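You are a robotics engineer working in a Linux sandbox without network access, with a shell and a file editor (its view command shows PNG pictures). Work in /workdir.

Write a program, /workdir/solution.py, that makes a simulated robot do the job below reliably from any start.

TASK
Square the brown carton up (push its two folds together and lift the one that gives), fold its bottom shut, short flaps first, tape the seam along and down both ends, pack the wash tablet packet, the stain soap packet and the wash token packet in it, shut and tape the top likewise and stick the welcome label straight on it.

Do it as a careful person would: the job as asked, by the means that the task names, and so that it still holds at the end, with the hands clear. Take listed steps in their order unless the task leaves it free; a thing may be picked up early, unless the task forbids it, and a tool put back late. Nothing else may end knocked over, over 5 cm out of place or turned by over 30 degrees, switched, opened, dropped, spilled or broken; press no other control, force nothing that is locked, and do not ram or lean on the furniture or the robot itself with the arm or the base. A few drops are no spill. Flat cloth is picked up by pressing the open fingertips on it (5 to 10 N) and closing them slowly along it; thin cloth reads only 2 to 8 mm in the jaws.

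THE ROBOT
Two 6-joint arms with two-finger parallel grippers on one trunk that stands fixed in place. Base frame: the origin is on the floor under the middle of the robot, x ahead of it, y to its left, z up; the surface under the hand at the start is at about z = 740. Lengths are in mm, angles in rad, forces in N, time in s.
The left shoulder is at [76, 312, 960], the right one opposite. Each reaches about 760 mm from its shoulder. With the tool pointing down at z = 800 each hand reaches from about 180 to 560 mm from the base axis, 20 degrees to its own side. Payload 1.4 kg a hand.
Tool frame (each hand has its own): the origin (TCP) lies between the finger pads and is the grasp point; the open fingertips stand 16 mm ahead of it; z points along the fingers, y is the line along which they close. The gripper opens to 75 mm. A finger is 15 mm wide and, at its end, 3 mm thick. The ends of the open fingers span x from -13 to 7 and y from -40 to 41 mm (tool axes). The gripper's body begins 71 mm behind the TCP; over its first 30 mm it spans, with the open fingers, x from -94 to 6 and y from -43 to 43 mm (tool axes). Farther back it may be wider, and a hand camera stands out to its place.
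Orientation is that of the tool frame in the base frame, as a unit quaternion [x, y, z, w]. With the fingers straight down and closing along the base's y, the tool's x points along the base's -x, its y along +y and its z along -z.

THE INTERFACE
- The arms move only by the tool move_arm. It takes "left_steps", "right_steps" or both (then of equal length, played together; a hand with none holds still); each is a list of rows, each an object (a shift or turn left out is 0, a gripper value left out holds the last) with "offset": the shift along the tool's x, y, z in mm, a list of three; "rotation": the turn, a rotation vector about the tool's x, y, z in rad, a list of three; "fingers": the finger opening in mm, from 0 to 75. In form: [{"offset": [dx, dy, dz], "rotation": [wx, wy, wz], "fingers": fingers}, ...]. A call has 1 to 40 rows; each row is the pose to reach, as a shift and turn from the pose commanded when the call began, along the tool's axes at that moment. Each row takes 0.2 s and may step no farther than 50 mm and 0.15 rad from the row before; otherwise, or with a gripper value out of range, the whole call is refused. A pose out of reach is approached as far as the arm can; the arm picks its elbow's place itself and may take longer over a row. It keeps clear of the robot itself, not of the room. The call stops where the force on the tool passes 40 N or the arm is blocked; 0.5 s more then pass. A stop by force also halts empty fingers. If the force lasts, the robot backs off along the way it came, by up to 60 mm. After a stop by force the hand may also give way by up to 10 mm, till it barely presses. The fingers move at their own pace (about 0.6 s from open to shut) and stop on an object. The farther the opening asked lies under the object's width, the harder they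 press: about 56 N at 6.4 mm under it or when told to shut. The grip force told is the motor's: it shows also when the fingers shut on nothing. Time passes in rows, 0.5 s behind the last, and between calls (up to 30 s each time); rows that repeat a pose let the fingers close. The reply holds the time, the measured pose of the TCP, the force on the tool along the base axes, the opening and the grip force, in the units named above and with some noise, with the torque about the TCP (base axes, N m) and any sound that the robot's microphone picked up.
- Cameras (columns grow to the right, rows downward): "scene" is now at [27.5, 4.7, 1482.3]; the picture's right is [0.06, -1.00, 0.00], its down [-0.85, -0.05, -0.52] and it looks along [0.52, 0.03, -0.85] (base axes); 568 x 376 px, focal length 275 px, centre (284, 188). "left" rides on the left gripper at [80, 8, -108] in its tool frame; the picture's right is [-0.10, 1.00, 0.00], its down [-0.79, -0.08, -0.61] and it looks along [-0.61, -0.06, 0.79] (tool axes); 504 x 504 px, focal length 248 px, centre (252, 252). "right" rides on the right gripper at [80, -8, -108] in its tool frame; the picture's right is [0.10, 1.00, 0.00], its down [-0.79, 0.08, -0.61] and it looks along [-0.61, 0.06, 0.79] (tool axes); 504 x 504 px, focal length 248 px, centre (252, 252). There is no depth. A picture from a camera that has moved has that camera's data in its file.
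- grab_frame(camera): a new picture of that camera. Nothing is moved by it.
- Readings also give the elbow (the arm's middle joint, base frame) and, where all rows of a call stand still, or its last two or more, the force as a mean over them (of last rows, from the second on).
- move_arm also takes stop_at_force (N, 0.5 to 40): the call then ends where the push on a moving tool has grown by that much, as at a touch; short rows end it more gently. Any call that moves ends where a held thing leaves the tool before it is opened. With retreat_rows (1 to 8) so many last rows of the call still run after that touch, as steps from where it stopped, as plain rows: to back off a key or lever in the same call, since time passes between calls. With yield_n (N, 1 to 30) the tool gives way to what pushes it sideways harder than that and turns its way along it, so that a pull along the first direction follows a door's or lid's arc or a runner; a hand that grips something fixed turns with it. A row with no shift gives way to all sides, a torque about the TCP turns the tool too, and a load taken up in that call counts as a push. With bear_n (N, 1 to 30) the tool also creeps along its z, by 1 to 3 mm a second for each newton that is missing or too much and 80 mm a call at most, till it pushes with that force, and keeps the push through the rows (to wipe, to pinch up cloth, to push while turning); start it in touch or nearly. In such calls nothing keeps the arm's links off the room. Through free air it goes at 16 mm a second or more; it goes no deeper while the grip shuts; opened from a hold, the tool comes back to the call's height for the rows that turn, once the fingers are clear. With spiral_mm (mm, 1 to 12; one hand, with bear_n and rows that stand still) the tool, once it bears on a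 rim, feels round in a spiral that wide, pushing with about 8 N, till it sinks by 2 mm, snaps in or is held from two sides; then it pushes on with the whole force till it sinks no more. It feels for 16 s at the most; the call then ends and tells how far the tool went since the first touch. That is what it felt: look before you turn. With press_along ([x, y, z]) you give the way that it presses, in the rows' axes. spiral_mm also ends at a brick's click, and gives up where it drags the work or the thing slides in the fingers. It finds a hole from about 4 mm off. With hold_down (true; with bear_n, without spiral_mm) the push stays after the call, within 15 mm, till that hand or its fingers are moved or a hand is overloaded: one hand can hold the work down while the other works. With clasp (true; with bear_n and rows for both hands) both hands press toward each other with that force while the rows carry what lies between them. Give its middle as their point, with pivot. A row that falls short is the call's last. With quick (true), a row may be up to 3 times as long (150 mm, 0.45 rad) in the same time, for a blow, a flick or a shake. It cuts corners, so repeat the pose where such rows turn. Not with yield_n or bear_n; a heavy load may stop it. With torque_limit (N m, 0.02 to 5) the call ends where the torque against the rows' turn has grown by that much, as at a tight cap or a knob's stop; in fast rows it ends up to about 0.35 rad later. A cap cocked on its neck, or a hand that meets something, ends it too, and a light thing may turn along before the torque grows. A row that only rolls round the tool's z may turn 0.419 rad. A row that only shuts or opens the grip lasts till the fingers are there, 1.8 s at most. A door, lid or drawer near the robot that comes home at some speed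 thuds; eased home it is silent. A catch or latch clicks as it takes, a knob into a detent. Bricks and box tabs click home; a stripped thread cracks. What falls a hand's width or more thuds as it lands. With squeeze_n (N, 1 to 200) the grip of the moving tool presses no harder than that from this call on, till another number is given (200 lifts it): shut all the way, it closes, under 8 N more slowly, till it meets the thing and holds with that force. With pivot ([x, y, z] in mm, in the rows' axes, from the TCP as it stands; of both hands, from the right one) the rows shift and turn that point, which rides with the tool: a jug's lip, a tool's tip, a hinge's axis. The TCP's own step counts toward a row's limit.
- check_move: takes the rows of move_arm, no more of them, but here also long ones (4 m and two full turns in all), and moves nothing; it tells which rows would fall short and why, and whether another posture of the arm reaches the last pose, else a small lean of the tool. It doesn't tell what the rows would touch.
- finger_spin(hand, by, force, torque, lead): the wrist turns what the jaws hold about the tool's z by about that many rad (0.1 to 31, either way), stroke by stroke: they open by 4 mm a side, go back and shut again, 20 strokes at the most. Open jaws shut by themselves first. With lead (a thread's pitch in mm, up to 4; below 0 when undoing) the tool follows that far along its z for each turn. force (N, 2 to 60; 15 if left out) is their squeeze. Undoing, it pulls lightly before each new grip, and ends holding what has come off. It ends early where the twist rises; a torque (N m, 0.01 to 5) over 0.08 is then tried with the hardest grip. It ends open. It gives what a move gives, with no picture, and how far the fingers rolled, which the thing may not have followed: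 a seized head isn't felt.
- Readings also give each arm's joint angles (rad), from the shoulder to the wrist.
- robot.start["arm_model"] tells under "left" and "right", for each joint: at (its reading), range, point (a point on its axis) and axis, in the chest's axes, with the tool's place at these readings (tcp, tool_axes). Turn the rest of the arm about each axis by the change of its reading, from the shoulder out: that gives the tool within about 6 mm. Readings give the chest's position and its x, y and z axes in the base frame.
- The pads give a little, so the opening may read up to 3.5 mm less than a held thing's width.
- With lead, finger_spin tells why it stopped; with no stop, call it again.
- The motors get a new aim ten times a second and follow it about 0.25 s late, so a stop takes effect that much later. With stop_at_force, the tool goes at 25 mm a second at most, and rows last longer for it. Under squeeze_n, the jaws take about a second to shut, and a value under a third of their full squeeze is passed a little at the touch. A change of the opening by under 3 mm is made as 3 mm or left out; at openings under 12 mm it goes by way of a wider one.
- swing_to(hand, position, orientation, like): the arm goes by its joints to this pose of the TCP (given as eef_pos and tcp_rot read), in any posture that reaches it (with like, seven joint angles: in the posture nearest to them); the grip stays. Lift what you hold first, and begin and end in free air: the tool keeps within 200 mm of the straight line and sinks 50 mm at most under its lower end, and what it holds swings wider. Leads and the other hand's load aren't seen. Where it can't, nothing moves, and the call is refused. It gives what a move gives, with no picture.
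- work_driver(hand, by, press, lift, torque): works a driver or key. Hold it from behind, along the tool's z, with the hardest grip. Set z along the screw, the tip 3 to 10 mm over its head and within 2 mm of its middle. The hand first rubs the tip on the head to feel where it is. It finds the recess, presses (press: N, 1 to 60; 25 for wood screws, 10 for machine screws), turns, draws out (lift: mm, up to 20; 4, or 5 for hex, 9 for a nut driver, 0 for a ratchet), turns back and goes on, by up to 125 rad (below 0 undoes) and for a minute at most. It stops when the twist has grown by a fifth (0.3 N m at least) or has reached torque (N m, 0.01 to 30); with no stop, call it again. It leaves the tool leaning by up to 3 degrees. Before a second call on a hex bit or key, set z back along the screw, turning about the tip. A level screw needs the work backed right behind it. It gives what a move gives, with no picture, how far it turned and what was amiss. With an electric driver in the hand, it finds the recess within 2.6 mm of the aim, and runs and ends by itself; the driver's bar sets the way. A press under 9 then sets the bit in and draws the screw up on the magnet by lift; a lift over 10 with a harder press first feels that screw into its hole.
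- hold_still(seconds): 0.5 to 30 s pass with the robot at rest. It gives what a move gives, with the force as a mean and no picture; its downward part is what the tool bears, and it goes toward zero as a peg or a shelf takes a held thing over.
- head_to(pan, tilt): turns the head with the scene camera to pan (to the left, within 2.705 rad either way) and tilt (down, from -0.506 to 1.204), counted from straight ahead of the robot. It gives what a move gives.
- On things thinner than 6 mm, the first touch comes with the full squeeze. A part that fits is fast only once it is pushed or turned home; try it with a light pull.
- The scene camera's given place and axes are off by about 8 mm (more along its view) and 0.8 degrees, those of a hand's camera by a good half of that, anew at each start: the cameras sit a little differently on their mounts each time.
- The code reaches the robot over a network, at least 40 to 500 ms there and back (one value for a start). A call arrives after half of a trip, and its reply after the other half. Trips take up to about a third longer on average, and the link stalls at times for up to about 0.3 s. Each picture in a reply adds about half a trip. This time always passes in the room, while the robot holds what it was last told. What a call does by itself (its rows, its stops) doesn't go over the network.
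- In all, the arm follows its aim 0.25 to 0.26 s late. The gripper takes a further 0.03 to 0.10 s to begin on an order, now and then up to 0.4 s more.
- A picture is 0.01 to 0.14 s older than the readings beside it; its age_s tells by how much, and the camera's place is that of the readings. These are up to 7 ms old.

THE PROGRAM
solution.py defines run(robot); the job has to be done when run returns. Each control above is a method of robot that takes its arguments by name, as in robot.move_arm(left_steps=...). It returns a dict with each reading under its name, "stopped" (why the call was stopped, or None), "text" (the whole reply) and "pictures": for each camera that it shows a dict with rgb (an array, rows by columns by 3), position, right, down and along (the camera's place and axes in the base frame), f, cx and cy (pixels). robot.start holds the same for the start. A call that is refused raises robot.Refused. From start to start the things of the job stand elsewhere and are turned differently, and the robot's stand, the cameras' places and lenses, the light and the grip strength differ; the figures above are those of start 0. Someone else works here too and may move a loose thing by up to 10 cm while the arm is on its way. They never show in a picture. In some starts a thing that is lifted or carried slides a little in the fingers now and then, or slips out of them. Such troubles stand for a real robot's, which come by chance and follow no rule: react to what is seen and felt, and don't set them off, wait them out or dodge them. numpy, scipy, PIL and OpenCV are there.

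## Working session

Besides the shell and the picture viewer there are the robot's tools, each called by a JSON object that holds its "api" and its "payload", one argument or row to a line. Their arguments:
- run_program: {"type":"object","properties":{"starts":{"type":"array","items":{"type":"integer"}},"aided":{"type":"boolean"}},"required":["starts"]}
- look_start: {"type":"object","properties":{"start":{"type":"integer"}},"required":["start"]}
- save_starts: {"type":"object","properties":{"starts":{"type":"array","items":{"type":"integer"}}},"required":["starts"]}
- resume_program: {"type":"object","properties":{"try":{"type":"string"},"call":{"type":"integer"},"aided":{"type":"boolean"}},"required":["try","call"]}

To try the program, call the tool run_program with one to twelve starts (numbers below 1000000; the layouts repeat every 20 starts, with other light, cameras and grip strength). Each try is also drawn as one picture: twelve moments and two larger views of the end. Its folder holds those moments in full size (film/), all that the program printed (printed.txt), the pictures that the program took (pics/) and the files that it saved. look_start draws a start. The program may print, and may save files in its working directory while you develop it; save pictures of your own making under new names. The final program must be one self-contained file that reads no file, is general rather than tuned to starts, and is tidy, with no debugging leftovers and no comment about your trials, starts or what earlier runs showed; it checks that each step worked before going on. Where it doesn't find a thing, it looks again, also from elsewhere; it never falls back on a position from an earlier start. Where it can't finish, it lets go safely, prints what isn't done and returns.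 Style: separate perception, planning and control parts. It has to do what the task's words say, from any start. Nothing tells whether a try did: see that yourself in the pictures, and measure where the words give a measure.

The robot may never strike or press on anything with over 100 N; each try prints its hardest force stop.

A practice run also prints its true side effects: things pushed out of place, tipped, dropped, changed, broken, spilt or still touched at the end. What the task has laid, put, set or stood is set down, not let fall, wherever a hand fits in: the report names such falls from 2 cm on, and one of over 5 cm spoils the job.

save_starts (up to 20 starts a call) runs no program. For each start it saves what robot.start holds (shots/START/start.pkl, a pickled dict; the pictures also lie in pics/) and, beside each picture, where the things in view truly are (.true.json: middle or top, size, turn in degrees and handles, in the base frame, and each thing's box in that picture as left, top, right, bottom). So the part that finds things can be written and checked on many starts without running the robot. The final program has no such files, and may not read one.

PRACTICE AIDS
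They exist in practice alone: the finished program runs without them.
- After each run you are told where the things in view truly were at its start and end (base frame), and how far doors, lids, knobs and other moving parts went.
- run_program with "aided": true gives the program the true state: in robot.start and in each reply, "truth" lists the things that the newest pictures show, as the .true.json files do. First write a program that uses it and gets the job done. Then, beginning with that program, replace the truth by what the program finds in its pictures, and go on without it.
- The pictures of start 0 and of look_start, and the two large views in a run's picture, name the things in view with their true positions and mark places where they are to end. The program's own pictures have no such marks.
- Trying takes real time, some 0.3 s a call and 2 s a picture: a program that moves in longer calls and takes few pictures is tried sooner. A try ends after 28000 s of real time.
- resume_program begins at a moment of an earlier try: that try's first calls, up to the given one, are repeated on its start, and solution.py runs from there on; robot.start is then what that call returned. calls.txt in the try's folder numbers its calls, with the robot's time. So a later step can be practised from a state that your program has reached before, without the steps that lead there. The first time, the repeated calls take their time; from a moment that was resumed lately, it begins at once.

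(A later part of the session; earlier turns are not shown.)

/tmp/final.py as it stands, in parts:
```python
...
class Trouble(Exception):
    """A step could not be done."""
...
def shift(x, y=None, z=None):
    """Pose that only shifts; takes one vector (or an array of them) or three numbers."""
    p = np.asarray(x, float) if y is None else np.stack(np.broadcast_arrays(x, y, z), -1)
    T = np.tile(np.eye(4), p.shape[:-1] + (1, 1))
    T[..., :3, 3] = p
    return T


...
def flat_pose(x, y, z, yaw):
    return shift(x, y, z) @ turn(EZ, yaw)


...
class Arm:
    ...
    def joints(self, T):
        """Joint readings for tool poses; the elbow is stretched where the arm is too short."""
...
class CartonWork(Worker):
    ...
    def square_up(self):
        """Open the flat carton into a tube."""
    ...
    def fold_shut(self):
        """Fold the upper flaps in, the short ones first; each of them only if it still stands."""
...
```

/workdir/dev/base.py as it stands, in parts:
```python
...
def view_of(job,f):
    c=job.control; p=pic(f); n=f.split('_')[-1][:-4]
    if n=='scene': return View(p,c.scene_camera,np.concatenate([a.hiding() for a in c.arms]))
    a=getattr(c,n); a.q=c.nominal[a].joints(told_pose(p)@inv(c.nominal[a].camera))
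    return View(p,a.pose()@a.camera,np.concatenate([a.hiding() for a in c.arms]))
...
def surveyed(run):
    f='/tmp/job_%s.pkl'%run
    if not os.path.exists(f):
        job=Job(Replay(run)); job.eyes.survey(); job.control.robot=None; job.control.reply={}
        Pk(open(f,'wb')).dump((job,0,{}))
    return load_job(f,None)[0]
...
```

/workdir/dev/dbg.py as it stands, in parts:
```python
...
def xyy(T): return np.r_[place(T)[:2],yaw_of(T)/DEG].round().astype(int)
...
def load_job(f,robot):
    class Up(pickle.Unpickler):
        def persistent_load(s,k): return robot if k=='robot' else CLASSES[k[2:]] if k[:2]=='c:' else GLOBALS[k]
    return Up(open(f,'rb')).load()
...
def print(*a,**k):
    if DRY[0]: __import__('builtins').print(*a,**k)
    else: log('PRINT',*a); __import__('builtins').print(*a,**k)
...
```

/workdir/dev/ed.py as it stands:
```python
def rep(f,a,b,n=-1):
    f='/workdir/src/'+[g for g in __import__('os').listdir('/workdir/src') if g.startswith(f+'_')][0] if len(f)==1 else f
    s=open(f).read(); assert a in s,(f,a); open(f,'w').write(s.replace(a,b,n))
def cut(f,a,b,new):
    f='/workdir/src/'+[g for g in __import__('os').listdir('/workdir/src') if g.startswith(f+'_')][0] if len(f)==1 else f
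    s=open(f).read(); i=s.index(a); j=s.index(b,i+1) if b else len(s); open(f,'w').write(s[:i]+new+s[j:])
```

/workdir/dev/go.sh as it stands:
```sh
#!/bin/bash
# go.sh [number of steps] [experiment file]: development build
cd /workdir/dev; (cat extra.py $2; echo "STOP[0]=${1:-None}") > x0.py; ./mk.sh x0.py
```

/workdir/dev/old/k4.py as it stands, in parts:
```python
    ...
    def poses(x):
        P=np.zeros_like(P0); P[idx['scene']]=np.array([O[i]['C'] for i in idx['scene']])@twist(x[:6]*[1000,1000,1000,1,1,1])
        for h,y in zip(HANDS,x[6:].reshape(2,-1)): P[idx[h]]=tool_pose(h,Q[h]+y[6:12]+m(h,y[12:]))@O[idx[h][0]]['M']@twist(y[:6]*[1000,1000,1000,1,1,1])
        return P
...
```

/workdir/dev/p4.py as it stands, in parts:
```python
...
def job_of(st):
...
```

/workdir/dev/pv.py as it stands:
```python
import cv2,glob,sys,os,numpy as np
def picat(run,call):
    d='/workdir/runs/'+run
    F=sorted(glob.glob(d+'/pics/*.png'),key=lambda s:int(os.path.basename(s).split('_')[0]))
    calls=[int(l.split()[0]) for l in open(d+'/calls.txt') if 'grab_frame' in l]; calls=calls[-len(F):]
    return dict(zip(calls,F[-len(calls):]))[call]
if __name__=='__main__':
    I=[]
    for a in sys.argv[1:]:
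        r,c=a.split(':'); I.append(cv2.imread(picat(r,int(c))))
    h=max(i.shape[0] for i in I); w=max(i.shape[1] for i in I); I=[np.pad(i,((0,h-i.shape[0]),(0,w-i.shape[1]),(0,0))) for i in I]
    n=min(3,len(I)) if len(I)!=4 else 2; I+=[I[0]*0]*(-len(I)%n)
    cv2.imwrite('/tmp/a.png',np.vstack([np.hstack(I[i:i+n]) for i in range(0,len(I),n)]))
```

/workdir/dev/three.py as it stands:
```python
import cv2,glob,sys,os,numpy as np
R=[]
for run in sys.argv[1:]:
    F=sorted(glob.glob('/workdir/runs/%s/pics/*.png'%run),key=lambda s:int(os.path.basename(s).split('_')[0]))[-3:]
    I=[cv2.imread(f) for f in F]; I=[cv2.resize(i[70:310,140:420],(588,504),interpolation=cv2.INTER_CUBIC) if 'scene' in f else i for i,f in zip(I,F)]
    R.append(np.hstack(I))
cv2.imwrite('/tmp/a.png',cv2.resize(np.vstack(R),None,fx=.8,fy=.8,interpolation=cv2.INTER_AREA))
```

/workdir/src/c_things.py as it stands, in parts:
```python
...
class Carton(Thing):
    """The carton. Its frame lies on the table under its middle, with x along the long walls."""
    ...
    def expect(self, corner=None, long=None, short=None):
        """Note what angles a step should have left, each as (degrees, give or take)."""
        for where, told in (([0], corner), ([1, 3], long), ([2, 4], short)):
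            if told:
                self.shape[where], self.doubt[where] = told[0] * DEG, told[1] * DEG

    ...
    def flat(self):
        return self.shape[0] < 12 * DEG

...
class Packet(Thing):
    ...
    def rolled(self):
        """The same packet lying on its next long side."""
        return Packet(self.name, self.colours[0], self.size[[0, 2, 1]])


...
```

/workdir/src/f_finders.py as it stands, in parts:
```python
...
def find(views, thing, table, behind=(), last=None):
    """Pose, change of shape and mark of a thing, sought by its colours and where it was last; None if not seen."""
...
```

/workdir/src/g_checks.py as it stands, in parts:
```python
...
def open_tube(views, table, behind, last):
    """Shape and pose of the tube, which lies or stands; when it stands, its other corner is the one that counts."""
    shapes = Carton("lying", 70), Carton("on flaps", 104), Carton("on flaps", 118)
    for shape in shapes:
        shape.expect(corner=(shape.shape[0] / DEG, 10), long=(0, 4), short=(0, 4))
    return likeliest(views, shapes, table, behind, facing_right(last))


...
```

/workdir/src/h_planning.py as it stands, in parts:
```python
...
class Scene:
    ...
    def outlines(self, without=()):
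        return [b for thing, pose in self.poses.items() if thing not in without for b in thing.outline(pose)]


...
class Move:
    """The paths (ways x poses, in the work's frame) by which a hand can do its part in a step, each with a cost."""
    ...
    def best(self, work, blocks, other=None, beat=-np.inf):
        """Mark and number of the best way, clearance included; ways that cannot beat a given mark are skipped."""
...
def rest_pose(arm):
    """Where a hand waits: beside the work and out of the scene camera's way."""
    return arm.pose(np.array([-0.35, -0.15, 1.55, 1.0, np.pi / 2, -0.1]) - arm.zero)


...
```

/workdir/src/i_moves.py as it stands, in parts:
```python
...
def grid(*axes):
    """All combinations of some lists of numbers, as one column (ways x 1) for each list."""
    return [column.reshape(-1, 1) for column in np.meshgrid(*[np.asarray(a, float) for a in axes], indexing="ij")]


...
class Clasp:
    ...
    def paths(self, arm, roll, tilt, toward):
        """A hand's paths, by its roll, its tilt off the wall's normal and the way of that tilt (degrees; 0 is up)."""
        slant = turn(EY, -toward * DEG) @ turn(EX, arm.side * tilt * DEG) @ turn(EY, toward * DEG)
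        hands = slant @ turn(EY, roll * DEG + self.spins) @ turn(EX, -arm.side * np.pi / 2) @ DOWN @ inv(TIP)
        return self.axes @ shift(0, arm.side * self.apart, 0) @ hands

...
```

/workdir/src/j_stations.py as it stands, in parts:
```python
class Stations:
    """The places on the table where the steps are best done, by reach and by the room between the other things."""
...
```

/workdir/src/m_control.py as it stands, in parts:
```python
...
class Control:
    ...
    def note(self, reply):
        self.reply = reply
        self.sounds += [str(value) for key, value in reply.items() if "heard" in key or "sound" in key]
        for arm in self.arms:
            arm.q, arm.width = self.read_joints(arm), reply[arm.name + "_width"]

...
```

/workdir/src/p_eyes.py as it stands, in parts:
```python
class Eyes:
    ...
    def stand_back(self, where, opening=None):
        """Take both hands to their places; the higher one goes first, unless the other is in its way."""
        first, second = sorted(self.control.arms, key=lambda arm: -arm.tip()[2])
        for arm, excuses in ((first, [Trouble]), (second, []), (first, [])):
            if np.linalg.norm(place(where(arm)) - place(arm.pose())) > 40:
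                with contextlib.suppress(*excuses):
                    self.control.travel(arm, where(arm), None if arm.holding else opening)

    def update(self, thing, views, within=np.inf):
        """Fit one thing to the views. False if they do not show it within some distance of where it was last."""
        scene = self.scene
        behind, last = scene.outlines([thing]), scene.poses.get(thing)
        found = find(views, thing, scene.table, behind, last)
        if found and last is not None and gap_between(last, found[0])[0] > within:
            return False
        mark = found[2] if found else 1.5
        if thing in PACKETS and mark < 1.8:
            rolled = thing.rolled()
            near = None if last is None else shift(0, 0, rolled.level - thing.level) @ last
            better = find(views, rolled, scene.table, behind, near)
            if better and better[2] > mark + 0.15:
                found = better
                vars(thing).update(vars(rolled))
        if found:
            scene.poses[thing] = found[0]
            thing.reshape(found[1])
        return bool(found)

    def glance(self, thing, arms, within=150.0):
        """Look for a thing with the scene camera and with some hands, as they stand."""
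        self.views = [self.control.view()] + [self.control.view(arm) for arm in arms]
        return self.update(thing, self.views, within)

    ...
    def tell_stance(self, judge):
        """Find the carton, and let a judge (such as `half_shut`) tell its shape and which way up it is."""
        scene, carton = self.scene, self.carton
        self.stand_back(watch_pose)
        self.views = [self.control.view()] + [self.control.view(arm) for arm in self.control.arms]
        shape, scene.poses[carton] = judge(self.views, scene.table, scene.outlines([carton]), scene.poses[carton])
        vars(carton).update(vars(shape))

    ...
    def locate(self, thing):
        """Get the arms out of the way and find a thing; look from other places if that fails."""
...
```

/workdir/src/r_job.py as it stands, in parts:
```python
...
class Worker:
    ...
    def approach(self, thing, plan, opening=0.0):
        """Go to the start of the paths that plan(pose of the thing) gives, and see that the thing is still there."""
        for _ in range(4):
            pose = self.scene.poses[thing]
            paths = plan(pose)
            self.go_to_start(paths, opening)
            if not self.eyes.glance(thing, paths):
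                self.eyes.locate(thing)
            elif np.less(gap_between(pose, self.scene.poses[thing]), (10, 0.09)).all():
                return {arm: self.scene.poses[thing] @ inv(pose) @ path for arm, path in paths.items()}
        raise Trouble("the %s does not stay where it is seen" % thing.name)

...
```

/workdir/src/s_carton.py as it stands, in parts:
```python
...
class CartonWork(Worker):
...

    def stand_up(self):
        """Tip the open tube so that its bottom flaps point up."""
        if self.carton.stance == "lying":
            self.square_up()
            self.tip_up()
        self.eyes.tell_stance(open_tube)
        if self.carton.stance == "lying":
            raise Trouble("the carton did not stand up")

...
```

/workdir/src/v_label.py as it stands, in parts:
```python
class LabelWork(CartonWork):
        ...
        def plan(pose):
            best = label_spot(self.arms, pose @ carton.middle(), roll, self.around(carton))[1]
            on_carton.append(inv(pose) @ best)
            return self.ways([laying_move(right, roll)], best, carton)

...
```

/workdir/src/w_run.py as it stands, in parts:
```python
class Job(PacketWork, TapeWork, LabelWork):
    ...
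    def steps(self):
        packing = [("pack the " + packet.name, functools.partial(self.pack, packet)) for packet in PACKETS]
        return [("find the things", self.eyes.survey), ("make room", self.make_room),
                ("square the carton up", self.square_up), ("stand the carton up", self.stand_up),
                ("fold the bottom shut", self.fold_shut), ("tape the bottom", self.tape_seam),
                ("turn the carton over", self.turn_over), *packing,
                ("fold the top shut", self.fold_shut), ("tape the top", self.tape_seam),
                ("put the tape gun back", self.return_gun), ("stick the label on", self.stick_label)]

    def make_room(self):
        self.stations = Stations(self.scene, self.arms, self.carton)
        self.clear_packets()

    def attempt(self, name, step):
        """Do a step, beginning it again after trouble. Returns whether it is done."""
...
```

{"api": "resume_program", "payload": {
  "try": "136_start128",
  "call": 466
}}

```text
start 128: the program ran to its end; ended at 718 s after 4 calls; force stops 0; side effects: none; picture: runs/140_start128/film.png
truly, at the start (base frame, mm): brown carton middle [476.0, 97.0, 742.0], turned -90.0 degrees; wash tablet packet middle [575.0, 414.0, 758.0], turned -31.0 degrees; brown carton inside top [431.0, 97.0, 818.0], turned -90.0 degrees; stain soap packet middle [348.0, 355.0, 755.0], turned 94.0 degrees; wash token packet middle [683.0, 122.0, 755.0], turned -36.0 degrees; brown carton back bottom flap middle [387.0, -53.0, 751.0], turned to 0.0 degrees (shut 90.0, open 0.0); brown carton left bottom flap middle [391.0, 132.0, 748.0], turned to 0.0 degrees (shut 90.0, open 0.0); brown carton front bottom flap middle [387.0, 97.0, 742.0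], turned to 0.0 degrees (shut 90.0, open 0.0); brown carton left wall middle [476.0, 132.0, 748.0], turned to 2.0 degrees (shut 90.0, open 0.0); brown carton back wall middle [476.0, -53.0, 751.0], turned to 178.0 degrees (shut 90.0, open 0.0); brown carton left top flap middle [561.0, 132.0, 748.0], turned to 0.0 degrees (shut 90.0, open 0.0); brown carton front top flap middle [565.0, 97.0, 742.0], turned to 0.0 degrees (shut 90.0, open 0.0); brown carton back top flap middle [564.0, -53.0, 751.0], turned to 0.0 degrees (shut 90.0, open 0.0); label feeder middle [616.0, -235.0, 777.0], turned -90.0 degrees
truly, at the end (base frame, mm): brown carton middle [467.0, 79.0, 792.0], turned -92.0 degrees; wash tablet packet middle [348.0, 77.0, 765.0], turned -92.0 degrees; stain soap packet middle [417.0, 77.0, 762.0], turned 87.0 degrees; wash token packet middle [571.0, 298.0, 755.0], turned 8.0 degrees; welcome label middle [590.0, -235.0, 815.0], turned -90.0 degrees; brown carton left wall middle [394.0, 191.0, 792.0], turned to 87.4 degrees (shut 90.0, open 0.0); brown carton left bottom flap middle [394.0, 152.0, 746.0], turned to 90.0 degrees (shut 90.0, open 0.0); brown carton left top flap middle [394.0, 190.0, 877.0], turned to 0.8 degrees (shut 90.0, open 0.0); brown carton front top flap middle [467.0, 79.0, 881.0], turned to 0.6 degrees (shut 90.0, open 0.0); brown carton back wall middle [313.0, 78.0, 792.0], turned to 92.6 degrees (shut 90.0, open 0.0); brown carton back top flap middle [313.0, 78.0, 881.0], turned to -0.2 degrees (shut 90.0, open 0.0); brown carton right bottom flap middle [386.0, 5.0, 746.0], turned to 90.0 degrees (shut 90.0, open 0.0); brown carton right top flap middle [387.0, -33.0, 877.0], turned to 0.4 degrees (shut 90.0, open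 0.0); brown carton right wall middle [386.0, -33.0, 792.0], turned to 87.4 degrees (shut 90.0, open 0.0); red tape gun middle [491.0, -477.0, 769.0], turned -123.0 degrees; leaflet middle [834.0, 100.0, 873.0], turned -90.0 degrees
truly, parts that move: brown carton back bottom flap turns from 90 (shut) to 0 (open) degrees: 0 at the start, -2.2 to 90.4 on the way, 90.3 at the end; brown carton left bottom flap turns from 90 (shut) to 0 (open) degrees: 0 at the start, 0 to 165.6 on the way, 90 at the end; brown carton front bottom flap turns from 90 (shut) to 0 (open) degrees: 0 at the start, 0 to 90.4 on the way, 90.2 at the end; brown carton left wall turns from 90 (shut) to 0 (open) degrees: 2 at the start, 2 to 135 on the way, 87.4 at the end; brown carton back wall turns from 90 (shut) to 0 (open) degrees: 178 at the start, 45 to 178 on the way, 92.6 at the end; brown carton left top flap turns from 90 (shut) to 0 (open) degrees: 0 at the start, 0 to 1.3 on the way, 0.8 at the end; brown carton front top flap turns from 90 (shut) to 0 (open) degrees: 0 at the start, -6.1 to 5.3 on the way, 0.6 at the end; brown carton back top flap turns from 90 (shut) to 0 (open) degrees: 0 at the start, -1.5 to 4.3 on the way, -0.2 at the end
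left_eef_pos [502.8, 290.0, 766.5]
left_width 1.0
left_finger_force 0.0
left_ft_force [-0.4, 0.8, -0.1]
stopped None
time: 716.4
left_eef_pos: [502.8, 290.0, 766.5]
left_tcp_rot: [-0.072, 0.997, -0.026, 0.026]
left_ft_force: [-0.4, 0.8, -0.1]
left_mean force: [-1.01, -0.08, 0.01]
left_torque: [0.0, -0.03, 0.02]
left_width: 1.0
left_finger_force: 0.0
left_joint angles: [-0.009, 0.986, 0.0, 1.222, 0.878, 1.522, 0.136]
left_elbow: [299.9, 301.9, 1105.9]
right_eef_pos: [293.0, -312.6, 1027.5]
right_tcp_rot: [-0.302, 0.865, 0.249, 0.312]
right_ft_force: [0.4, 0.5, -0.2]
right_mean force: [0.3, 0.0, 0.08]
right_torque: [0.01, 0.04, 0.0]
right_width: 49.9
right_finger_force: 0.1
right_joint angles: [-0.471, -0.223,
1.0 0.0
```

```bash
cd /workdir; head -c 300 solution.py; cp solution_136.py solution.py; cd dev; python3 three.py 140_start128
```

```text
def run(robot):
    for k in ('left_eef_pos','left_width','left_finger_force','left_ft_force','stopped'):
        print(k, robot.start.get(k))
    print(robot.start['text'][:600])
    for c in ('scene','left','right'):
        robot.grab_frame(camera=c)
    r=robot.hold_still(seconds=1.0)
    print(
```

View /tmp/a.png

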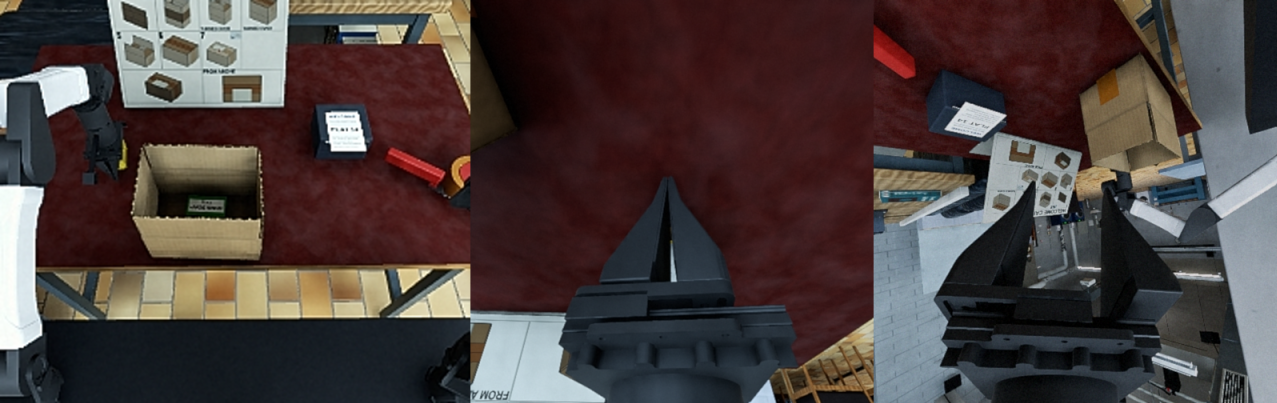

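```bash
cd /workdir/dev; cat > t_132.py <<'E'
from base import *
from pv import picat
run='136_start132'; job=surveyed(run); sc=job.scene; c=job.control
sc.poses[job.carton]=flat_pose(390,70,TABLE,-np.pi/2); job.carton.stance='on bottom'; job.carton.shape[0]=np.pi/2
del sc.poses[TABLETS]
def vw(n):
    f=picat(run,n); v=view_of(job,f); v.excess=c.excess[None if 'scene' in f else c.left]; return v
last=sc.poses[SOAP]
for grp in ((484,485),(493,),(501,502),(504,505),(515,),(523,524),(526,527),(537,),(545,546)):
    if len(grp)>1: vw(grp[1])
    else:
        for a in c.arms: a.q=a.joints(rest_pose(a))
    V=[vw(n) for n in grp]; out=[]
    for t in (SOAP,SOAP.rolled()):
        f=find(V,t,sc.table,sc.outlines([SOAP,TOKENS]),shift(0,0,t.level-SOAP.level)@last)
        out.append('%s %.2f'%(xyy(f[0]),f[2]) if f else None)
        if f and t is SOAP: nl=f[0]
    last=nl; print(grp,out)
E
time python3 t_132.py 2>&1 | tail -12; cat ../src/d_outlines.py | sed -n 60,189p
```

```text
SEE #0 wash tablet packet 1.93 [460 402  88]
SEE #0 stain soap packet 1.80 [345 424 144]
SEE #0 wash token packet 1.90 [207 297 114]
(484, 485) ['[340 427 143] 1.81', '[344 423 143] 1.37']
(493,) ['[381 370 141] 1.71', '[377 367 143] 1.93']
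(501, 502) ['[381 377 144] 1.82', '[385 372 142] 1.38']
(504, 505) ['[380 378 145] 1.83', '[384 385 144] 1.51']
(515,) ['[378 366 144] 1.71', '[369 355 142] 1.93']
(523, 524) ['[372 365 145] 1.82', '[378 363 146] 1.38']
(526, 527) ['[372 366 145] 1.80', '[376 373 143] 1.45']
(537,) ['[365 348 146] 1.78', '[363 346 143] 1.78']
(545, 546) ['[366 357 146] 1.80', None]
    def sample(self, image, pixels):
        uv = np.asarray(pixels, np.float32).reshape(len(pixels), -1, 2)
        found = cv2.remap(np.asarray(image, np.float32), uv[..., 0], uv[..., 1], cv2.INTER_LINEAR, borderMode=cv2.BORDER_REPLICATE)
        return found.reshape(np.shape(pixels)[:-1] + image.shape[2:])

    def shows(self, points, blocks=(), pose=None, border=4):
        """Which points lie in the picture, hidden neither by the robot nor by the blocks."""
        pose = self.pose if pose is None else pose
        uv, eye = self.project(points, pose), place(pose)
        seen = ((uv > border) & (uv < self.size - border)).all(-1) & ((points - eye) @ pose[:3, 2] > 20)
        reach = np.linalg.norm(points - eye, axis=-1)
        balls = carry(pose @ inv(self.pose), self.hiding[:, :3]) - eye
        depth = unit(points - eye) @ balls.T
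        on_ray = (balls ** 2).sum(1) - depth ** 2 < self.hiding[:, 3] ** 2
        seen &= ~(on_ray & (depth > 0) & (depth < reach[:, None])).any(1)
        return seen & ~pierced(blocks, eye, points, 1 - 1.0 / reach)


def pierced(blocks, eye, points, until):
    """Which of the rays from the eye toward the points enter a block before the fraction `until` of their way."""
    hit = np.zeros(len(points), bool)
    for block in blocks:
        start, way = carry(inv(block.pose), eye), (points - eye) @ block.pose[:3, :3] + 1e-9
        half = np.maximum(block.half - 0.1, 0.05)
        a, b = (-half - start) / way, (half - start) / way
        enter, leave = np.minimum(a, b).max(1), np.maximum(a, b).min(1)
        hit |= (enter < leave) & (enter < until) & (leave > 0)
    return hit


def rim_points(block, eye, spacing):
    """Points on the edges that outline a block as seen from the eye, and the ways of those edges, in its own frame."""
    eye, points, ways = carry(inv(block.pose), eye), [], []
    for a in range(3):
        b, c = (a + 1) % 3, (a + 2) % 3
        count = int(2 * block.half[a] / spacing)
        for s, t in itertools.product((-1, 1), repeat=2):
            if count and (s * eye[b] > block.half[b]) != (t * eye[c] > block.half[c]):
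                p = np.zeros((count, 3))
                p[:, a] = (np.arange(count) + 0.5 - count / 2) * 2 * block.half[a] / count
                p[:, b], p[:, c] = s * block.half[b], t * block.half[c]
                points.append(p)
                ways.append(np.tile(np.eye(3)[a], (count, 1)))
    return (np.concatenate(points), np.concatenate(ways)) if points else (np.zeros((0, 3)),) * 2


class Outline:
    """Sample points on the visible edges of blocks in one view, and how edge-like the picture is across each."""

    def __init__(self, view, pose, blocks, behind, reach, spacing=6.0):
        self.view, eye = view, place(pose)
        rims = [rim_points(b, eye, max(4.0, spacing * np.linalg.norm(place(b.pose) - eye) / view.f)) for b in blocks]
        self.owner = np.concatenate([np.full(len(p), i) for i, (p, _) in enumerate(rims)])
        local, ways = (np.concatenate(part) for part in zip(*rims))
        self.local = local / np.array([b.half for b in blocks])[self.owner]
        poses = np.array([b.pose for b in blocks])[self.owner]
        points, ways = self.points(blocks), np.einsum("nij,nj->ni", poses[:, :3, :3], ways)
        out = unit(np.cross(points - eye, ways))
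        out *= np.sign(np.sum(out * (points - place(poses)), 1))[:, None]
        keep = view.shows(points, list(blocks) + list(behind) + ROBOT_BLOCKS[:1], pose)
        self.owner, self.local, points, ways, out = (a[keep] for a in (self.owner, self.local, points, ways, out))
        self.pixels = view.project(points, pose)
        along = unit(view.project(points + ways, pose) - self.pixels + 1e-9)
        self.normals = along[:, ::-1] * [1, -1]
        self.normals *= np.sign(np.sum(self.normals * (view.project(points + out, pose) - self.pixels), 1))[:, None]
        self.free = ~pierced(blocks, eye, points + 5 * out, 1.6)
        self.at = self.likely = np.zeros((0, 2 * reach + 1))
        if keep.any():
            steps = np.arange(-reach - 2, reach + 3)[:, None] * self.normals[:, None]
            strips = [view.sample(view.rgb, (self.pixels + k * along)[:, None] + steps) for k in (-1.5, 0, 1.5)]
            rgb = np.mean(strips, 0)
            slope = np.linalg.norm(rgb[:, 2:] - rgb[:, :-2], axis=-1)
            before, here, after = slope[:, :-2], slope[:, 1:-1], slope[:, 2:]
            peak = (here >= before) & (here > after) & (here > 4)
            sharpness = np.maximum(2 * here - before - after, 1e-6)
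            self.at = np.arange(-reach, reach + 1) + peak * (after - before) / (2 * sharpness)
            inner, outer = tone(rgb[:, :-4]), tone(rgb[:, 4:])
            contrast = np.sum((inner - outer) ** 2, -1)
            self.likely = peak * contrast / (contrast + 0.2 ** 2)

    def points(self, blocks):
        poses, halves = np.array([b.pose for b in blocks])[self.owner], np.array([b.half for b in blocks])[self.owner]
        return np.einsum("nij,nj->ni", poses[:, :3, :3], self.local * halves) + place(poses)

    def offsets(self, blocks, pose):
        """How far the samples move across their edges when blocks and camera take other poses."""
        return np.sum((self.view.project(self.points(blocks), pose) - self.pixels) * self.normals, 1)


def fit_outline(views, model, spread, start=None, behind=(), rounds=4, tries=400):
    """Find the numbers x for which the edges of model(x) = (blocks, camera poses) lie on edges in the views.

    x is expected within `spread` of zero. Returns x, its information matrix and the share of the outline found.
    """
    spread = np.asarray(spread, float)
    x = np.zeros(len(spread)) if start is None else start / spread
    rng = np.random.default_rng(0)
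    for n in range(rounds):
        searching = n == 0 and tries > 0
        reach = 40 if searching else 12 if n == 1 else 6
        blocks, poses = model(x * spread)
        outlines = [Outline(v, T, blocks, behind, reach) for v, T in zip(views, poses)]
        likely, at = np.concatenate([o.likely for o in outlines]), np.concatenate([o.at for o in outlines])
        if len(at) < 8:
            return x * spread, np.diag(spread ** -2), 0.0
        weight = np.where(np.concatenate([o.free for o in outlines]), 1.0, 0.35)
        J = []
        for dx in 0.01 * np.eye(len(x)):
            blocks, poses = model((x + dx) * spread)
            J.append(100 * np.concatenate([o.offsets(blocks, T) for o, T in zip(outlines, poses)]))
        J = np.array(J).T
        best = np.argsort(-likely, 1)[:, :7 if searching else 3]
        likely, at = np.take_along_axis(likely, best, 1), np.take_along_axis(at, best, 1)
        steps = np.r_[np.zeros((1, len(x))), rng.normal(size=(tries if searching else 0, len(x))) - x]
        for blur in (6, 4, 3, 2, 1.5, 1) if searching else (3, 2, 1.2, 0.8, 0.8)[max(0, n - 1):]:
            for _ in range(3):
                miss = at - (steps @ J.T)[..., None]
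                match = likely * np.exp(-0.5 * (miss / blur) ** 2)
                share = match / (match.sum(-1, keepdims=True) + 0.15) * weight[:, None] / (4 * blur ** 2)
                H = (J.T * share.sum(-1)[:, None, :]) @ J + np.eye(len(x))
                pull = (share * miss).sum(-1) @ J - (x + steps)
                steps = steps + np.linalg.solve(H, pull[..., None])[..., 0]
            score = match.max(-1) @ weight - ((x + steps) ** 2).sum(1)
            order = np.argsort(-score)[:max(1, len(steps) // 3)]
            steps, H, match = steps[order], H[order], match[order]
        x = x + steps[0]
    found = np.sum((match[0].max(-1) > 0.15) & (weight == 1)) / max(8, np.sum(weight == 1))
    return x * spread, H[0] / np.outer(spread, spread), found


real	0m11.391s
user	0m14.947s
sys	0m0.481s
```

```bash
cd /workdir/dev; python3 - <<'E'
from ed import *
rep('g','''    shapes = Carton("lying", 70), Carton("on flaps", 104), Carton("on flaps", 118)
''','''    shapes = Carton("lying", 52), Carton("lying", 70), Carton("on flaps", 104), Carton("on flaps", 118)
''')
rep('p','''        if thing in PACKETS and mark < 1.8:
''','''        if thing in PACKETS and mark < (1.8 if len(views) > 1 else 1.6):       # from afar, its sides look much alike
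''')
rep('r','''        """Go to the start of the paths that plan(pose of the thing) gives, and see that the thing is still there."""
        for _ in range(4):
''','''        """Go to the start of the paths that plan(pose of the thing) gives, and see that the thing is still there."""
        width = thing.width
        for _ in range(4):
''')
rep('r','''            if not self.eyes.glance(thing, paths):
                self.eyes.locate(thing)
            elif np.less(''','''            seen = self.eyes.glance(thing, paths)
            if not seen:
                self.eyes.locate(thing)
            if abs(thing.width - width) > 6:
                raise Trouble("the %s lies on another side than it seemed to" % thing.name)
            if seen and np.less(''')
rep('s','''    def stand_up(self):
''','''    def fold_bottom(self):
        if self.carton.shape[1:].max() < 15 * DEG:
            self.stand_up()
        self.fold_shut()

    def stand_up(self):
''')
rep('w','''                ("square the carton up", self.square_up), ("stand the carton up", self.stand_up),
                ("fold the bottom shut", self.fold_shut), ("tape the bottom", self.tape_seam),
                ("turn the carton over", self.turn_over), *packing,
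''','''                ("square the carton up", self.square_up), ("fold the bottom shut", self.fold_bottom),
                ("tape the bottom", self.tape_seam), ("turn the carton over", self.turn_over), *packing,
''')
E
grep -n "stand_up\|stand the" *.py *.sh | grep -v "^t_\|^x0" | head; cat p4.py | head -70; cat ../src/h_planning.py | sed -n 1,400p | grep -n "class Move" -A75
```

```text
exec(open('/workdir/dev/base.py').read())
import lay
_take=Worker.take
def _t(s,arm,thing,pose):
    w=thing.width; thing.width=0
    try: _take(s,arm,thing,pose)
    finally: thing.width=w; s.control.robot._r.w[arm.name]=w; arm.width=w
Worker.take=_t; Arm.sag=lambda s,q:0; Contact.command=lambda s,g,f=None:g; Contact.learn=lambda s,g=0:0
Arm.pressing=lambda s,T,f,at=None:T
Stroke.heard=lambda s,k:0 if k=='snap' else CALLS[0]
short_flaps_in=shows_inside=lambda *a:True; long_flap_fold=lambda *a:46*DEG; sighted=lambda *a:None; colour_share=lambda *a:0; gone=lambda *a:False
open_tube=lambda v,t,b,last:(Carton("on flaps",104),last); Eyes.note_grip=Eyes.gauge_grip=lambda *a:0; seam_taped=lambda *a:sys._getframe(1).f_code.co_name!='turn_over'; find=lambda v,t,tb,b,last:(last,0,2)
_cl=Job.clasp; FL=[0]
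def cl(s,goal,spin=0.): _cl(s,goal,spin); FL[0]|=spin>0
Job.clasp=cl; half_shut=lambda v,t,b,last:(Carton('on bottom',90) if FL[0] else Carton('on flaps',90,90),last)
seen_grip=lambda v,t,h,g:g
flat_or_open=lambda v,t,b,last:(Carton('lying',76),last)
def job_of(st):
    J=Job(Spy(Fake(shot(st)))); S=J.scene; t=tdict(lay.truth(st).values())
    for f in glob.glob('/workdir/dev/k/known%d.pkl'%st): t={**pickle.load(open(f,'rb')),**t}
    f=sorted(glob.glob(f'/workdir/runs/*_start{st}/ck_survey*.pkl')+glob.glob(f'/workdir/runs/*_start{st}/ck_1-find*.pkl'))
    if f:
        O=load_job(f[-1],None)[0]; S.table=O.scene.table; S.poses={(J.carton if isinstance(k,Carton) else k):v for k,v in O.scene.poses.items()}
    else:
        V,t=pickle.load(open(f'/workdir/dev/k/v{st}.pkl','rb')); S.table=find_table(V['scene'][0])
        S.poses=true_things(t); S.poses[J.carton]=moved_to(true_pose(t['carton']),carry(true_pose(t['carton']),[75,0,-2]))
    S.unseen=S.sides(S.table[:,1].min(),S.table[:,1].max())
    if S.poses[LABEL][0,1]<0: S.poses[LABEL]=S.poses[LABEL]@turn(EZ,np.pi)
    J.eyes.update=lambda *a:True; J.control.view=lambda a=None:None
    return J
if __name__=='__main__':
  for st in map(int,sys.argv[2:]):
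    J=job_of(st); print('\n==',st,end=' '); J.eyes.stand_back(rest_pose,OPEN)
    for name,step in J.steps()[1:int(sys.argv[1])]:
        t0=time.time()
        try: step()
        except Trouble as e:
            import traceback; print('  FAIL',name,e,'<'.join(f.name for f in traceback.extract_tb(e.__traceback__)[::-1] if f.name!='g')); break
        if time.time()-t0>15: print('  ',name,'%.0fs'%(time.time()-t0))
        if name=='tape the bottom': print('   gun',*[xyy(T) for T in J.taken_from[GUN]])
        if name=='make room': print('  ',*[xyy(J.scene.poses[p]) for p in PACKETS])
    print('   calls',CALLS[0]); CALLS[0]=0
68:class Move:
69-    """The paths (ways x poses, in the work's frame) by which a hand can do its part in a step, each with a cost."""
70-
71-    def __init__(self, arm, paths, cost=0.0, opening=0.0, load=NOTHING, room=15.0, meanwhile=None, push=0.0):
72-        self.arm, self.paths, self.room = arm, np.reshape(paths, (-1,) + np.shape(paths)[-3:]), room
73-        self.opening = opening
74-        self.push = push                # the force with which the hand presses down at the path's end
75-        self.meanwhile = meanwhile      # a move of the other hand, with one way, that this one has to leave room for
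76-        self.cost = np.broadcast_to(cost, np.shape(paths)[:-3]).ravel()
77-        self.hand, self.bare = arm.hand_balls(opening, load), arm.hand_balls(opening, NOTHING)
78-        self.stout = np.r_[self.bare[:, 3] > 0, np.zeros(len(load), bool)]      # all but fingers and load
79-
80-    def within(self, T):
81-        """The same move, for a frame in which its own frame is T."""
82-        move = copy.copy(self)
83-        move.paths, move.meanwhile = T @ self.paths, self.meanwhile and self.meanwhile.within(T)
84-        return move
85-
86-    def balls(self, path):
87-        return self.arm.balls(self.arm.joints(path), self.hand).reshape(-1, 4)
88-
89-    def claimed(self, work):
90-        """The balls of its first way, with the margin that the robot keeps between its own arms."""
91-        q = self.arm.joints(work @ self.paths[0])
92-        padded = self.arm.balls(q, self.bare) + [0, 0, 0, 42]
93-        return np.concatenate([self.arm.balls(q, self.hand), padded], 1).reshape(-1, 4)
94-
95-    def ease(self, work):
96-        """Postures for a place of the work (or for many), and a mark up to 1 for each way by its reach and cost."""
97-        q = self.arm.joints(work[..., None, None, :, :] @ self.paths)
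98-        margin = np.where(np.abs(np.diff(q, axis=-2)).max((-1, -2), initial=0) > 1.6, -1, joint_margin(q).min(-1))
99-        return q, np.minimum(margin / 0.3, 1) - self.cost - 3 * (margin < 0.02)
100-
101-    def best(self, work, blocks, other=None, beat=-np.inf):
102-        """Mark and number of the best way, clearance included; ways that cannot beat a given mark are skipped."""
103-        q, bound = self.ease(work)
104-        other = self.meanwhile.claimed(work) if self.meanwhile else other
105-        order, found = np.argsort(-bound), (-np.inf, 0)
106-        for i in range(0, len(order), 8):
107-            batch = order[i:i + 8]
108-            if max(found[0], beat) >= bound[batch[0]]:
109-                break
110-            found = max(found, *zip(bound[batch] + self.crowded(q[batch], blocks, other), batch))
111-        return found
112-
113-    def crowded(self, q, blocks, other=None):
114-        """What some ways, given by their postures, lose for want of room. The robot also checks the told posture."""
115-        if self.push:
116-            q = np.concatenate([q, q[:, -1:] + self.arm.strain(q[:, -1:], -self.push * EZ, place(TIP))], 1)
117-        balls = self.arm.balls(q, self.hand)
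118-        stout = np.r_[self.stout, np.ones(balls.shape[-2] - len(self.stout), bool)]
119-        gap = np.minimum(clearance(balls, blocks, other), (balls[..., 2] - balls[..., 3])[..., stout].min(-1) - TABLE + 4).min(1)
120-        return crowding(gap, self.room)
121-
122-    def also_at(self, work, blocks):
123-        """Charge each way with how hard it is at another place of the work."""
124-        q, marks = self.ease(work)
125-        self.cost = (1 - marks - self.crowded(q, blocks)) / 2
126-        self.cost[self.cost > 1] = np.inf
127-        return self
128-
129-    def path(self, work, blocks, other=None):
130-        mark, way = self.best(work, blocks, other, HOPELESS)
131-        if mark <= HOPELESS:
132-            raise Trouble("the %s hand has no posture for the step" % self.arm.name)
133-        return work @ self.paths[way]
134-
135-
136-def crowding(gap, room):
137-    """What a mark loses by too small a clearance."""
138-    return -1.5 * np.clip(1 - gap / room, 0, 3) ** 2 - 2 * (gap < 0)
139-
140-
141-def best_station(stations, cost, moves, blocks, getting_there=None):
142-    """Of many places for the work, the one where the hardest of some moves is easiest. Returns its mark and number.
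143-
```

```bash
cd /workdir/dev; cat > p6.py <<'E'
import sys,os
args=sys.argv[1:]; __name__='x'
exec(open('/workdir/dev/p4.py').read())
C=float(os.environ.get('C',68))
flat_or_open=lambda v,t,b,last:(Carton('lying',C),last)
_path=Move.path
G=np.array([c[:,0] for c in grid([-50,-25,0,25,50],np.arange(-50,51,10),[0,180],SLOPES if 'SLOPES' in globals() else [20,30,45])]).T
def path(s,work,blocks,other=None):
    if len(s.paths)==len(G) and s.paths.shape[1]==len(TIPPING)+1:
        m,w=s.best(work,blocks,other,HOPELESS); print('tip',s.arm.name,G[w].astype(int),'%.2f'%m,'tube',xyy(J.scene.poses[J.carton]),'flat',xyy(J.stations.flat),end=' ')
    return _path(s,work,blocks,other)
Move.path=path
for st in map(int,args):
    J=job_of(st); print('\n==',st,end=' '); J.eyes.stand_back(rest_pose,OPEN)
    try: J.make_room(); J.square_up(); J.stand_up()
    except Trouble as e: print('FAIL',e)
print()
E
time (printf '%s\n' $(seq 0 19) | OMP_NUM_THREADS=1 OPENBLAS_NUM_THREADS=1 xargs -P2 -I{} sh -c "python3 p6.py {} 2>&1 | grep == | cut -c1-200" | sort -k2 -n)
```

```text
    J=job_of(st); print('\n==',st,end=' '); J.eyes.stand_back(rest_pose,OPEN)
    J=job_of(st); print('\n==',st,end=' '); J.eyes.stand_back(rest_pose,OPEN)
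    J=job_of(st); print('\n==',st,end=' '); J.eyes.stand_back(rest_pose,OPEN)
    J=job_of(st); print('\n==',st,end=' '); J.eyes.stand_back(rest_pose,OPEN)
    J=job_of(st); print('\n==',st,end=' '); J.eyes.stand_back(rest_pose,OPEN)
    J=job_of(st); print('\n==',st,end=' '); J.eyes.stand_back(rest_pose,OPEN)
    J=job_of(st); print('\n==',st,end=' '); J.eyes.stand_back(rest_pose,OPEN)
    J=job_of(st); print('\n==',st,end=' '); J.eyes.stand_back(rest_pose,OPEN)
    J=job_of(st); print('\n==',st,end=' '); J.eyes.stand_back(rest_pose,OPEN)
== 8 Traceback (most recent call last):
== 10 Traceback (most recent call last):
== 11 Traceback (most recent call last):
== 12 Traceback (most recent call last):
== 13 Traceback (most recent call last):
== 14 Traceback (most recent call last):
== 15 Traceback (most recent call last):
== 16 Traceback (most recent call last):
== 17 Traceback (most recent call last):
== 18 Traceback (most recent call last):
== 19 Traceback (most recent call last):
real	0m32.723s
user	0m59.899s
sys	0m2.700s
```

```bash
cd /workdir/dev; python3 p6.py 10 2>&1 | tail -12;  python3 p6.py 1 2>&1 | tail -4; ls k | head -50 | tr '\n' ' '; ls /workdir/shots | tr '\n' ' '
```

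```text
== 10 Traceback (most recent call last):
  File "/workdir/dev/p6.py", line 15, in <module>
    try: J.make_room(); J.square_up(); J.stand_up()
         ~~~~~~~~~~~^^
  File "<string>", line 2976, in make_room
  File "<string>", line 1649, in __init__
  File "<string>", line 1664, in choose
  File "/workdir/dev/p6.py", line 10, in path
    m,w=s.best(work,blocks,other,HOPELESS); print('tip',s.arm.name,G[w].astype(int),'%.2f'%m,'tube',xyy(J.scene.poses[J.carton]),'flat',xyy(J.stations.flat),end=' ')
                                                                                                                                            ^^^^^^^^^^^^^^^
AttributeError: 'NoneType' object has no attribute 'flat'
  File "/workdir/dev/p6.py", line 14, in <module>
    J=job_of(st); print('\n==',st,end=' '); J.eyes.stand_back(rest_pose,OPEN)
  File "<string>", line 25, in job_of
FileNotFoundError: [Errno 2] No such file or directory: '/workdir/dev/k/v1.pkl'
0.pkl 1.pkl 12.pkl 2.pkl 3.pkl 4.pkl 5.pkl 6.pkl 7.pkl 8.pkl 9.pkl plan0.pkl plan12.pkl plan3.pkl plan8.pkl 0 1 10 1000 1001 1002 1003 1004 1005 1006 1007 1008 1009 1010 1011 1012 1013 1014 1015 1016 1017 1018 1019 105 11 110 117 12 122 125 127 128 129 13 132 136 137 14 15 16 17 18 19 2 3 4 5 6 7 8 9 98 
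```

```bash
cd /workdir/dev; sed -i "s/if len(s.paths)==len(G) and/if J.stations and len(s.paths)==len(G) and/" p6.py; S=$(ls /workdir/runs/*/ck_1-find* /workdir/runs/*/ck_survey* 2>/dev/null | sed 's/.*_start\([0-9]*\)\/.*/\1/' | sort -nu | while read s; do [ -d /workdir/shots/$s ] && echo $s; done | tr '\n' ' '); echo $S; time (printf '%s\n' $S | OMP_NUM_THREADS=1 OPENBLAS_NUM_THREADS=1 xargs -P2 -I{} sh -c "python3 p6.py {} 2>&1 | grep '^==' | cut -c1-200" | sort -k2 -n)
```

```text
8 10 11 12 13 14 15 16 17 18 19 98
== 8 tip left [  0 -50   0  45] 0.42 tube [398  -4 -90] flat [398 -60 -90] 
== 10 tip left [  0 -50   0  30] 0.54 tube [412  10 -80] flat [422 -45 -80] 
== 11 tip right [  0  40 180  45] 0.57 tube [352 115 -80] flat [362  60 -80] 
== 12 tip right [  0  30 180  45] -0.07 tube [326  -4 -90] flat [326 -60 -90] 
== 13 tip left [  0 -40   0  45] 0.42 tube [350 -34 -90] flat [350 -90 -90] 
== 14 tip right [  0  30 180  45] -0.07 tube [326  -4 -90] flat [326 -60 -90] 
== 15 tip left [  0 -40   0  45] 0.42 tube [350 -34 -90] flat [350 -90 -90] 
== 16 tip right [-25  40 180  30] 0.60 tube [379 127 -70] flat [398  75 -70] 
== 17 tip right [  0  40 180  45] 0.47 tube [398  11 -90] flat [398 -45 -90] 
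== 18 tip left [  0 -40   0  45] 0.42 tube [350 -34 -90] flat [350 -90 -90] 
== 19 tip right [  0  40 180  45] 0.06 tube [338 116 -90] flat [338  60 -90] 
== 98 tip left [  0 -40   0  45] 0.42 tube [350 -34 -90] flat [350 -90 -90] 
real	1m53.275s
user	3m30.719s
sys	0m9.128s
```

```bash
cd /workdir/dev; cat mk.sh extra.py | head -30; python3 - <<'E'
import glob,os
for run in ('136_start129','136_start137','123_start117'):
    d='/workdir/runs/'+run
    F=sorted(glob.glob(d+'/pics/*.png'),key=lambda s:int(os.path.basename(s).split('_')[0]))
    calls=[int(l.split()[0]) for l in open(d+'/calls.txt') if 'grab_frame' in l]; F=F[-len(calls):]
    print(run,' '.join(os.path.basename(f).split('_')[1][0]+str(c) for f,c in zip(F,calls) if 48<c<290))
E
python3 - <<'E' | tail -3
from base import *
surveyed('136_start137'); surveyed('123_start117')
E
```

```text
#!/bin/bash
cat /workdir/src/[a-y]_*.py /workdir/dev/dbg.py /workdir/dev/$1 > /workdir/solution.py; cd /workdir; python3 -m py_compile solution.py

def peek(job,arm,target,frm,dist=250):
    """look at a point of the carton (lane frame) from about a direction"""
    lane=facing_ahead(job.scene.poses[job.carton])@job.carton.middle()@LANE; t=carry(lane,target); d=lane[:3,:3]@unit(frm)
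    q=np.random.default_rng(1).uniform(JOINT_LOW+.15,JOINT_HIGH-.15,(150000,6)); q[:,0]=np.random.default_rng(2).uniform(-1,1.5,len(q)); q=q[joint_margin(q)>.12]
    E=arm.pose(q)@view_axis(arm); s=t-place(E); r=np.linalg.norm(s,axis=1); s=unit(s)
    c=np.arccos(np.clip(-s@d,-1,1))+np.abs(r-dist)/400+3*np.maximum(0,np.arccos((s*E[:,:3,2]).sum(1))-.3)
    o=np.argsort(c)[:600]; o=o[clearance(arm.balls(q[o]),job.scene.blocks(),arm.other.hiding())>35]
    log('peek',c[o[0]],r[o[0]],-s[o[0]]@lane[:3,:3])
    job.control.travel(arm,arm.pose(q[o[0]])); job.control.view(arm)
def ends(job):
    job.eyes.stand_back(rest_pose); job.control.view()
    for t,f in(([110,0,-20],[.5,-.8,.5]),([-110,0,-20],[-.5,-.8,.4])):
        try: peek(job,job.left,t,f)
        except Trouble as e: log('peek',e)
def ends2(job):
    job.eyes.stand_back(rest_pose); job.control.view()
    for a,t,f in((job.right,[-110,0,-40],[-.6,.8,.5]),(job.right,[-110,0,-40],[-.8,.2,.8]),(job.left,[110,0,-40],[.6,-.7,.4])):
        try: peek(job,a,t,f,220)
        except Trouble as e: log('peek',e)
136_start129 s50 l51 s61 l62 s64 l65 s76 l77 s78 s81 l82 r83 s113 l114 r115 s116 s118 l119 s132 l133 r134 s135 l136 r137 s138 s141 r142 s145 l146 r147 s149 r150 s162 l163 r164 s165 s167 l168 s180 l181 r182 s184 l185 s193 l194 r195 s197 l198 s209 l210 r211 s213 l214 s225 l226 r227 s230 l231 r232 s235 l236 r237 s240 l241 r242 s245 l246 r247 s250 l251 r252 s255 l256 r257 s260 l261 r262 s265 l266 r267 s268 l269 r270 s271 s273 l274 s285 l286 r287 s289
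136_start137 s50 l51 s61 l62 s64 l65 s68 l69 r70 s71 s73 l74 s78 l79 s81 l82 s86 l87 s89 l90 s100 l101 s102 s105 l106 r107 s111 l112 r113 s116 l117 r118 s139 l140 r141 s144 l145 r146 s150 l151 r152 s155 l156 r157 s178 l179 r180 s183 l184 r185 s189 l190 r191 s194 l195 r196 s217 l218 r219 s222 l223 r224 s228 l229 r230 s233 l234 r235 s267 l268 r269 s270 s272 r273 s286 l287 r288 s289
123_start117 s50 l51 s62 l63 s65 l66 s70 l71 s73 l74 s83 l84 s86 l87 s91 l92 s94 l95 s104 l105 s106 s109 l110 r111 s114 l115 r116 s121 l122 r123 s126 l127 r128 s149 l150 r151 s154 l155 r156 s177 l178 r179 s182 l183 r184 s188 l189 r190 s193 l194 r195 s227 l228 r229 s230 s232 r233 s246 l247 r248 s249 l250 r251 s252 s254 r255 s270 l271 r272 s273 s276 l277 r278 s288 l289
SEE #0 wash tablet packet 1.96 [643 496  86]
SEE #0 stain soap packet 1.90 [701 386  92]
SEE #0 wash token packet 1.99 [604 276 147]
```

```bash
cd /workdir/dev; mkdir -p k; cp /tmp/job_136_start129.pkl k/j129.pkl; cp /tmp/job_136_start137.pkl k/j137.pkl; cp /tmp/job_123_start117.pkl k/j117.pkl
cat > e_tip.py <<'E'
LAST={129:(344,-24,-84),137:None,117:None}
def run(robot):
    robot=Spy(robot); st=int(os.getcwd().split('start')[-1].split('/')[0]); job=load_job('/workdir/dev/k/j%d.pkl'%st,robot)[0]; c=job.control; c.robot=robot
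    c.note(robot.start); c.told={a:a.q for a in c.arms}; c.unsure=set(c.arms); job.eyes.views=[]
    job.stations=Stations(job.scene,job.arms,job.carton)
    job.scene.poses[job.carton]=job.stations.flat@shift(-40,0,0); job.carton.expect(corner=(70,10))
    for p in PACKETS: job.scene.poses.pop(p)
    job.eyes.tell_stance(flat_or_open)
    for p in PACKETS: job.eyes.update(p,job.eyes.views)
    def step():
        job.stand_up()
    print(job.attempt('stand',step))
E
./go.sh None e_tip.py
```

```text
(no output)
```

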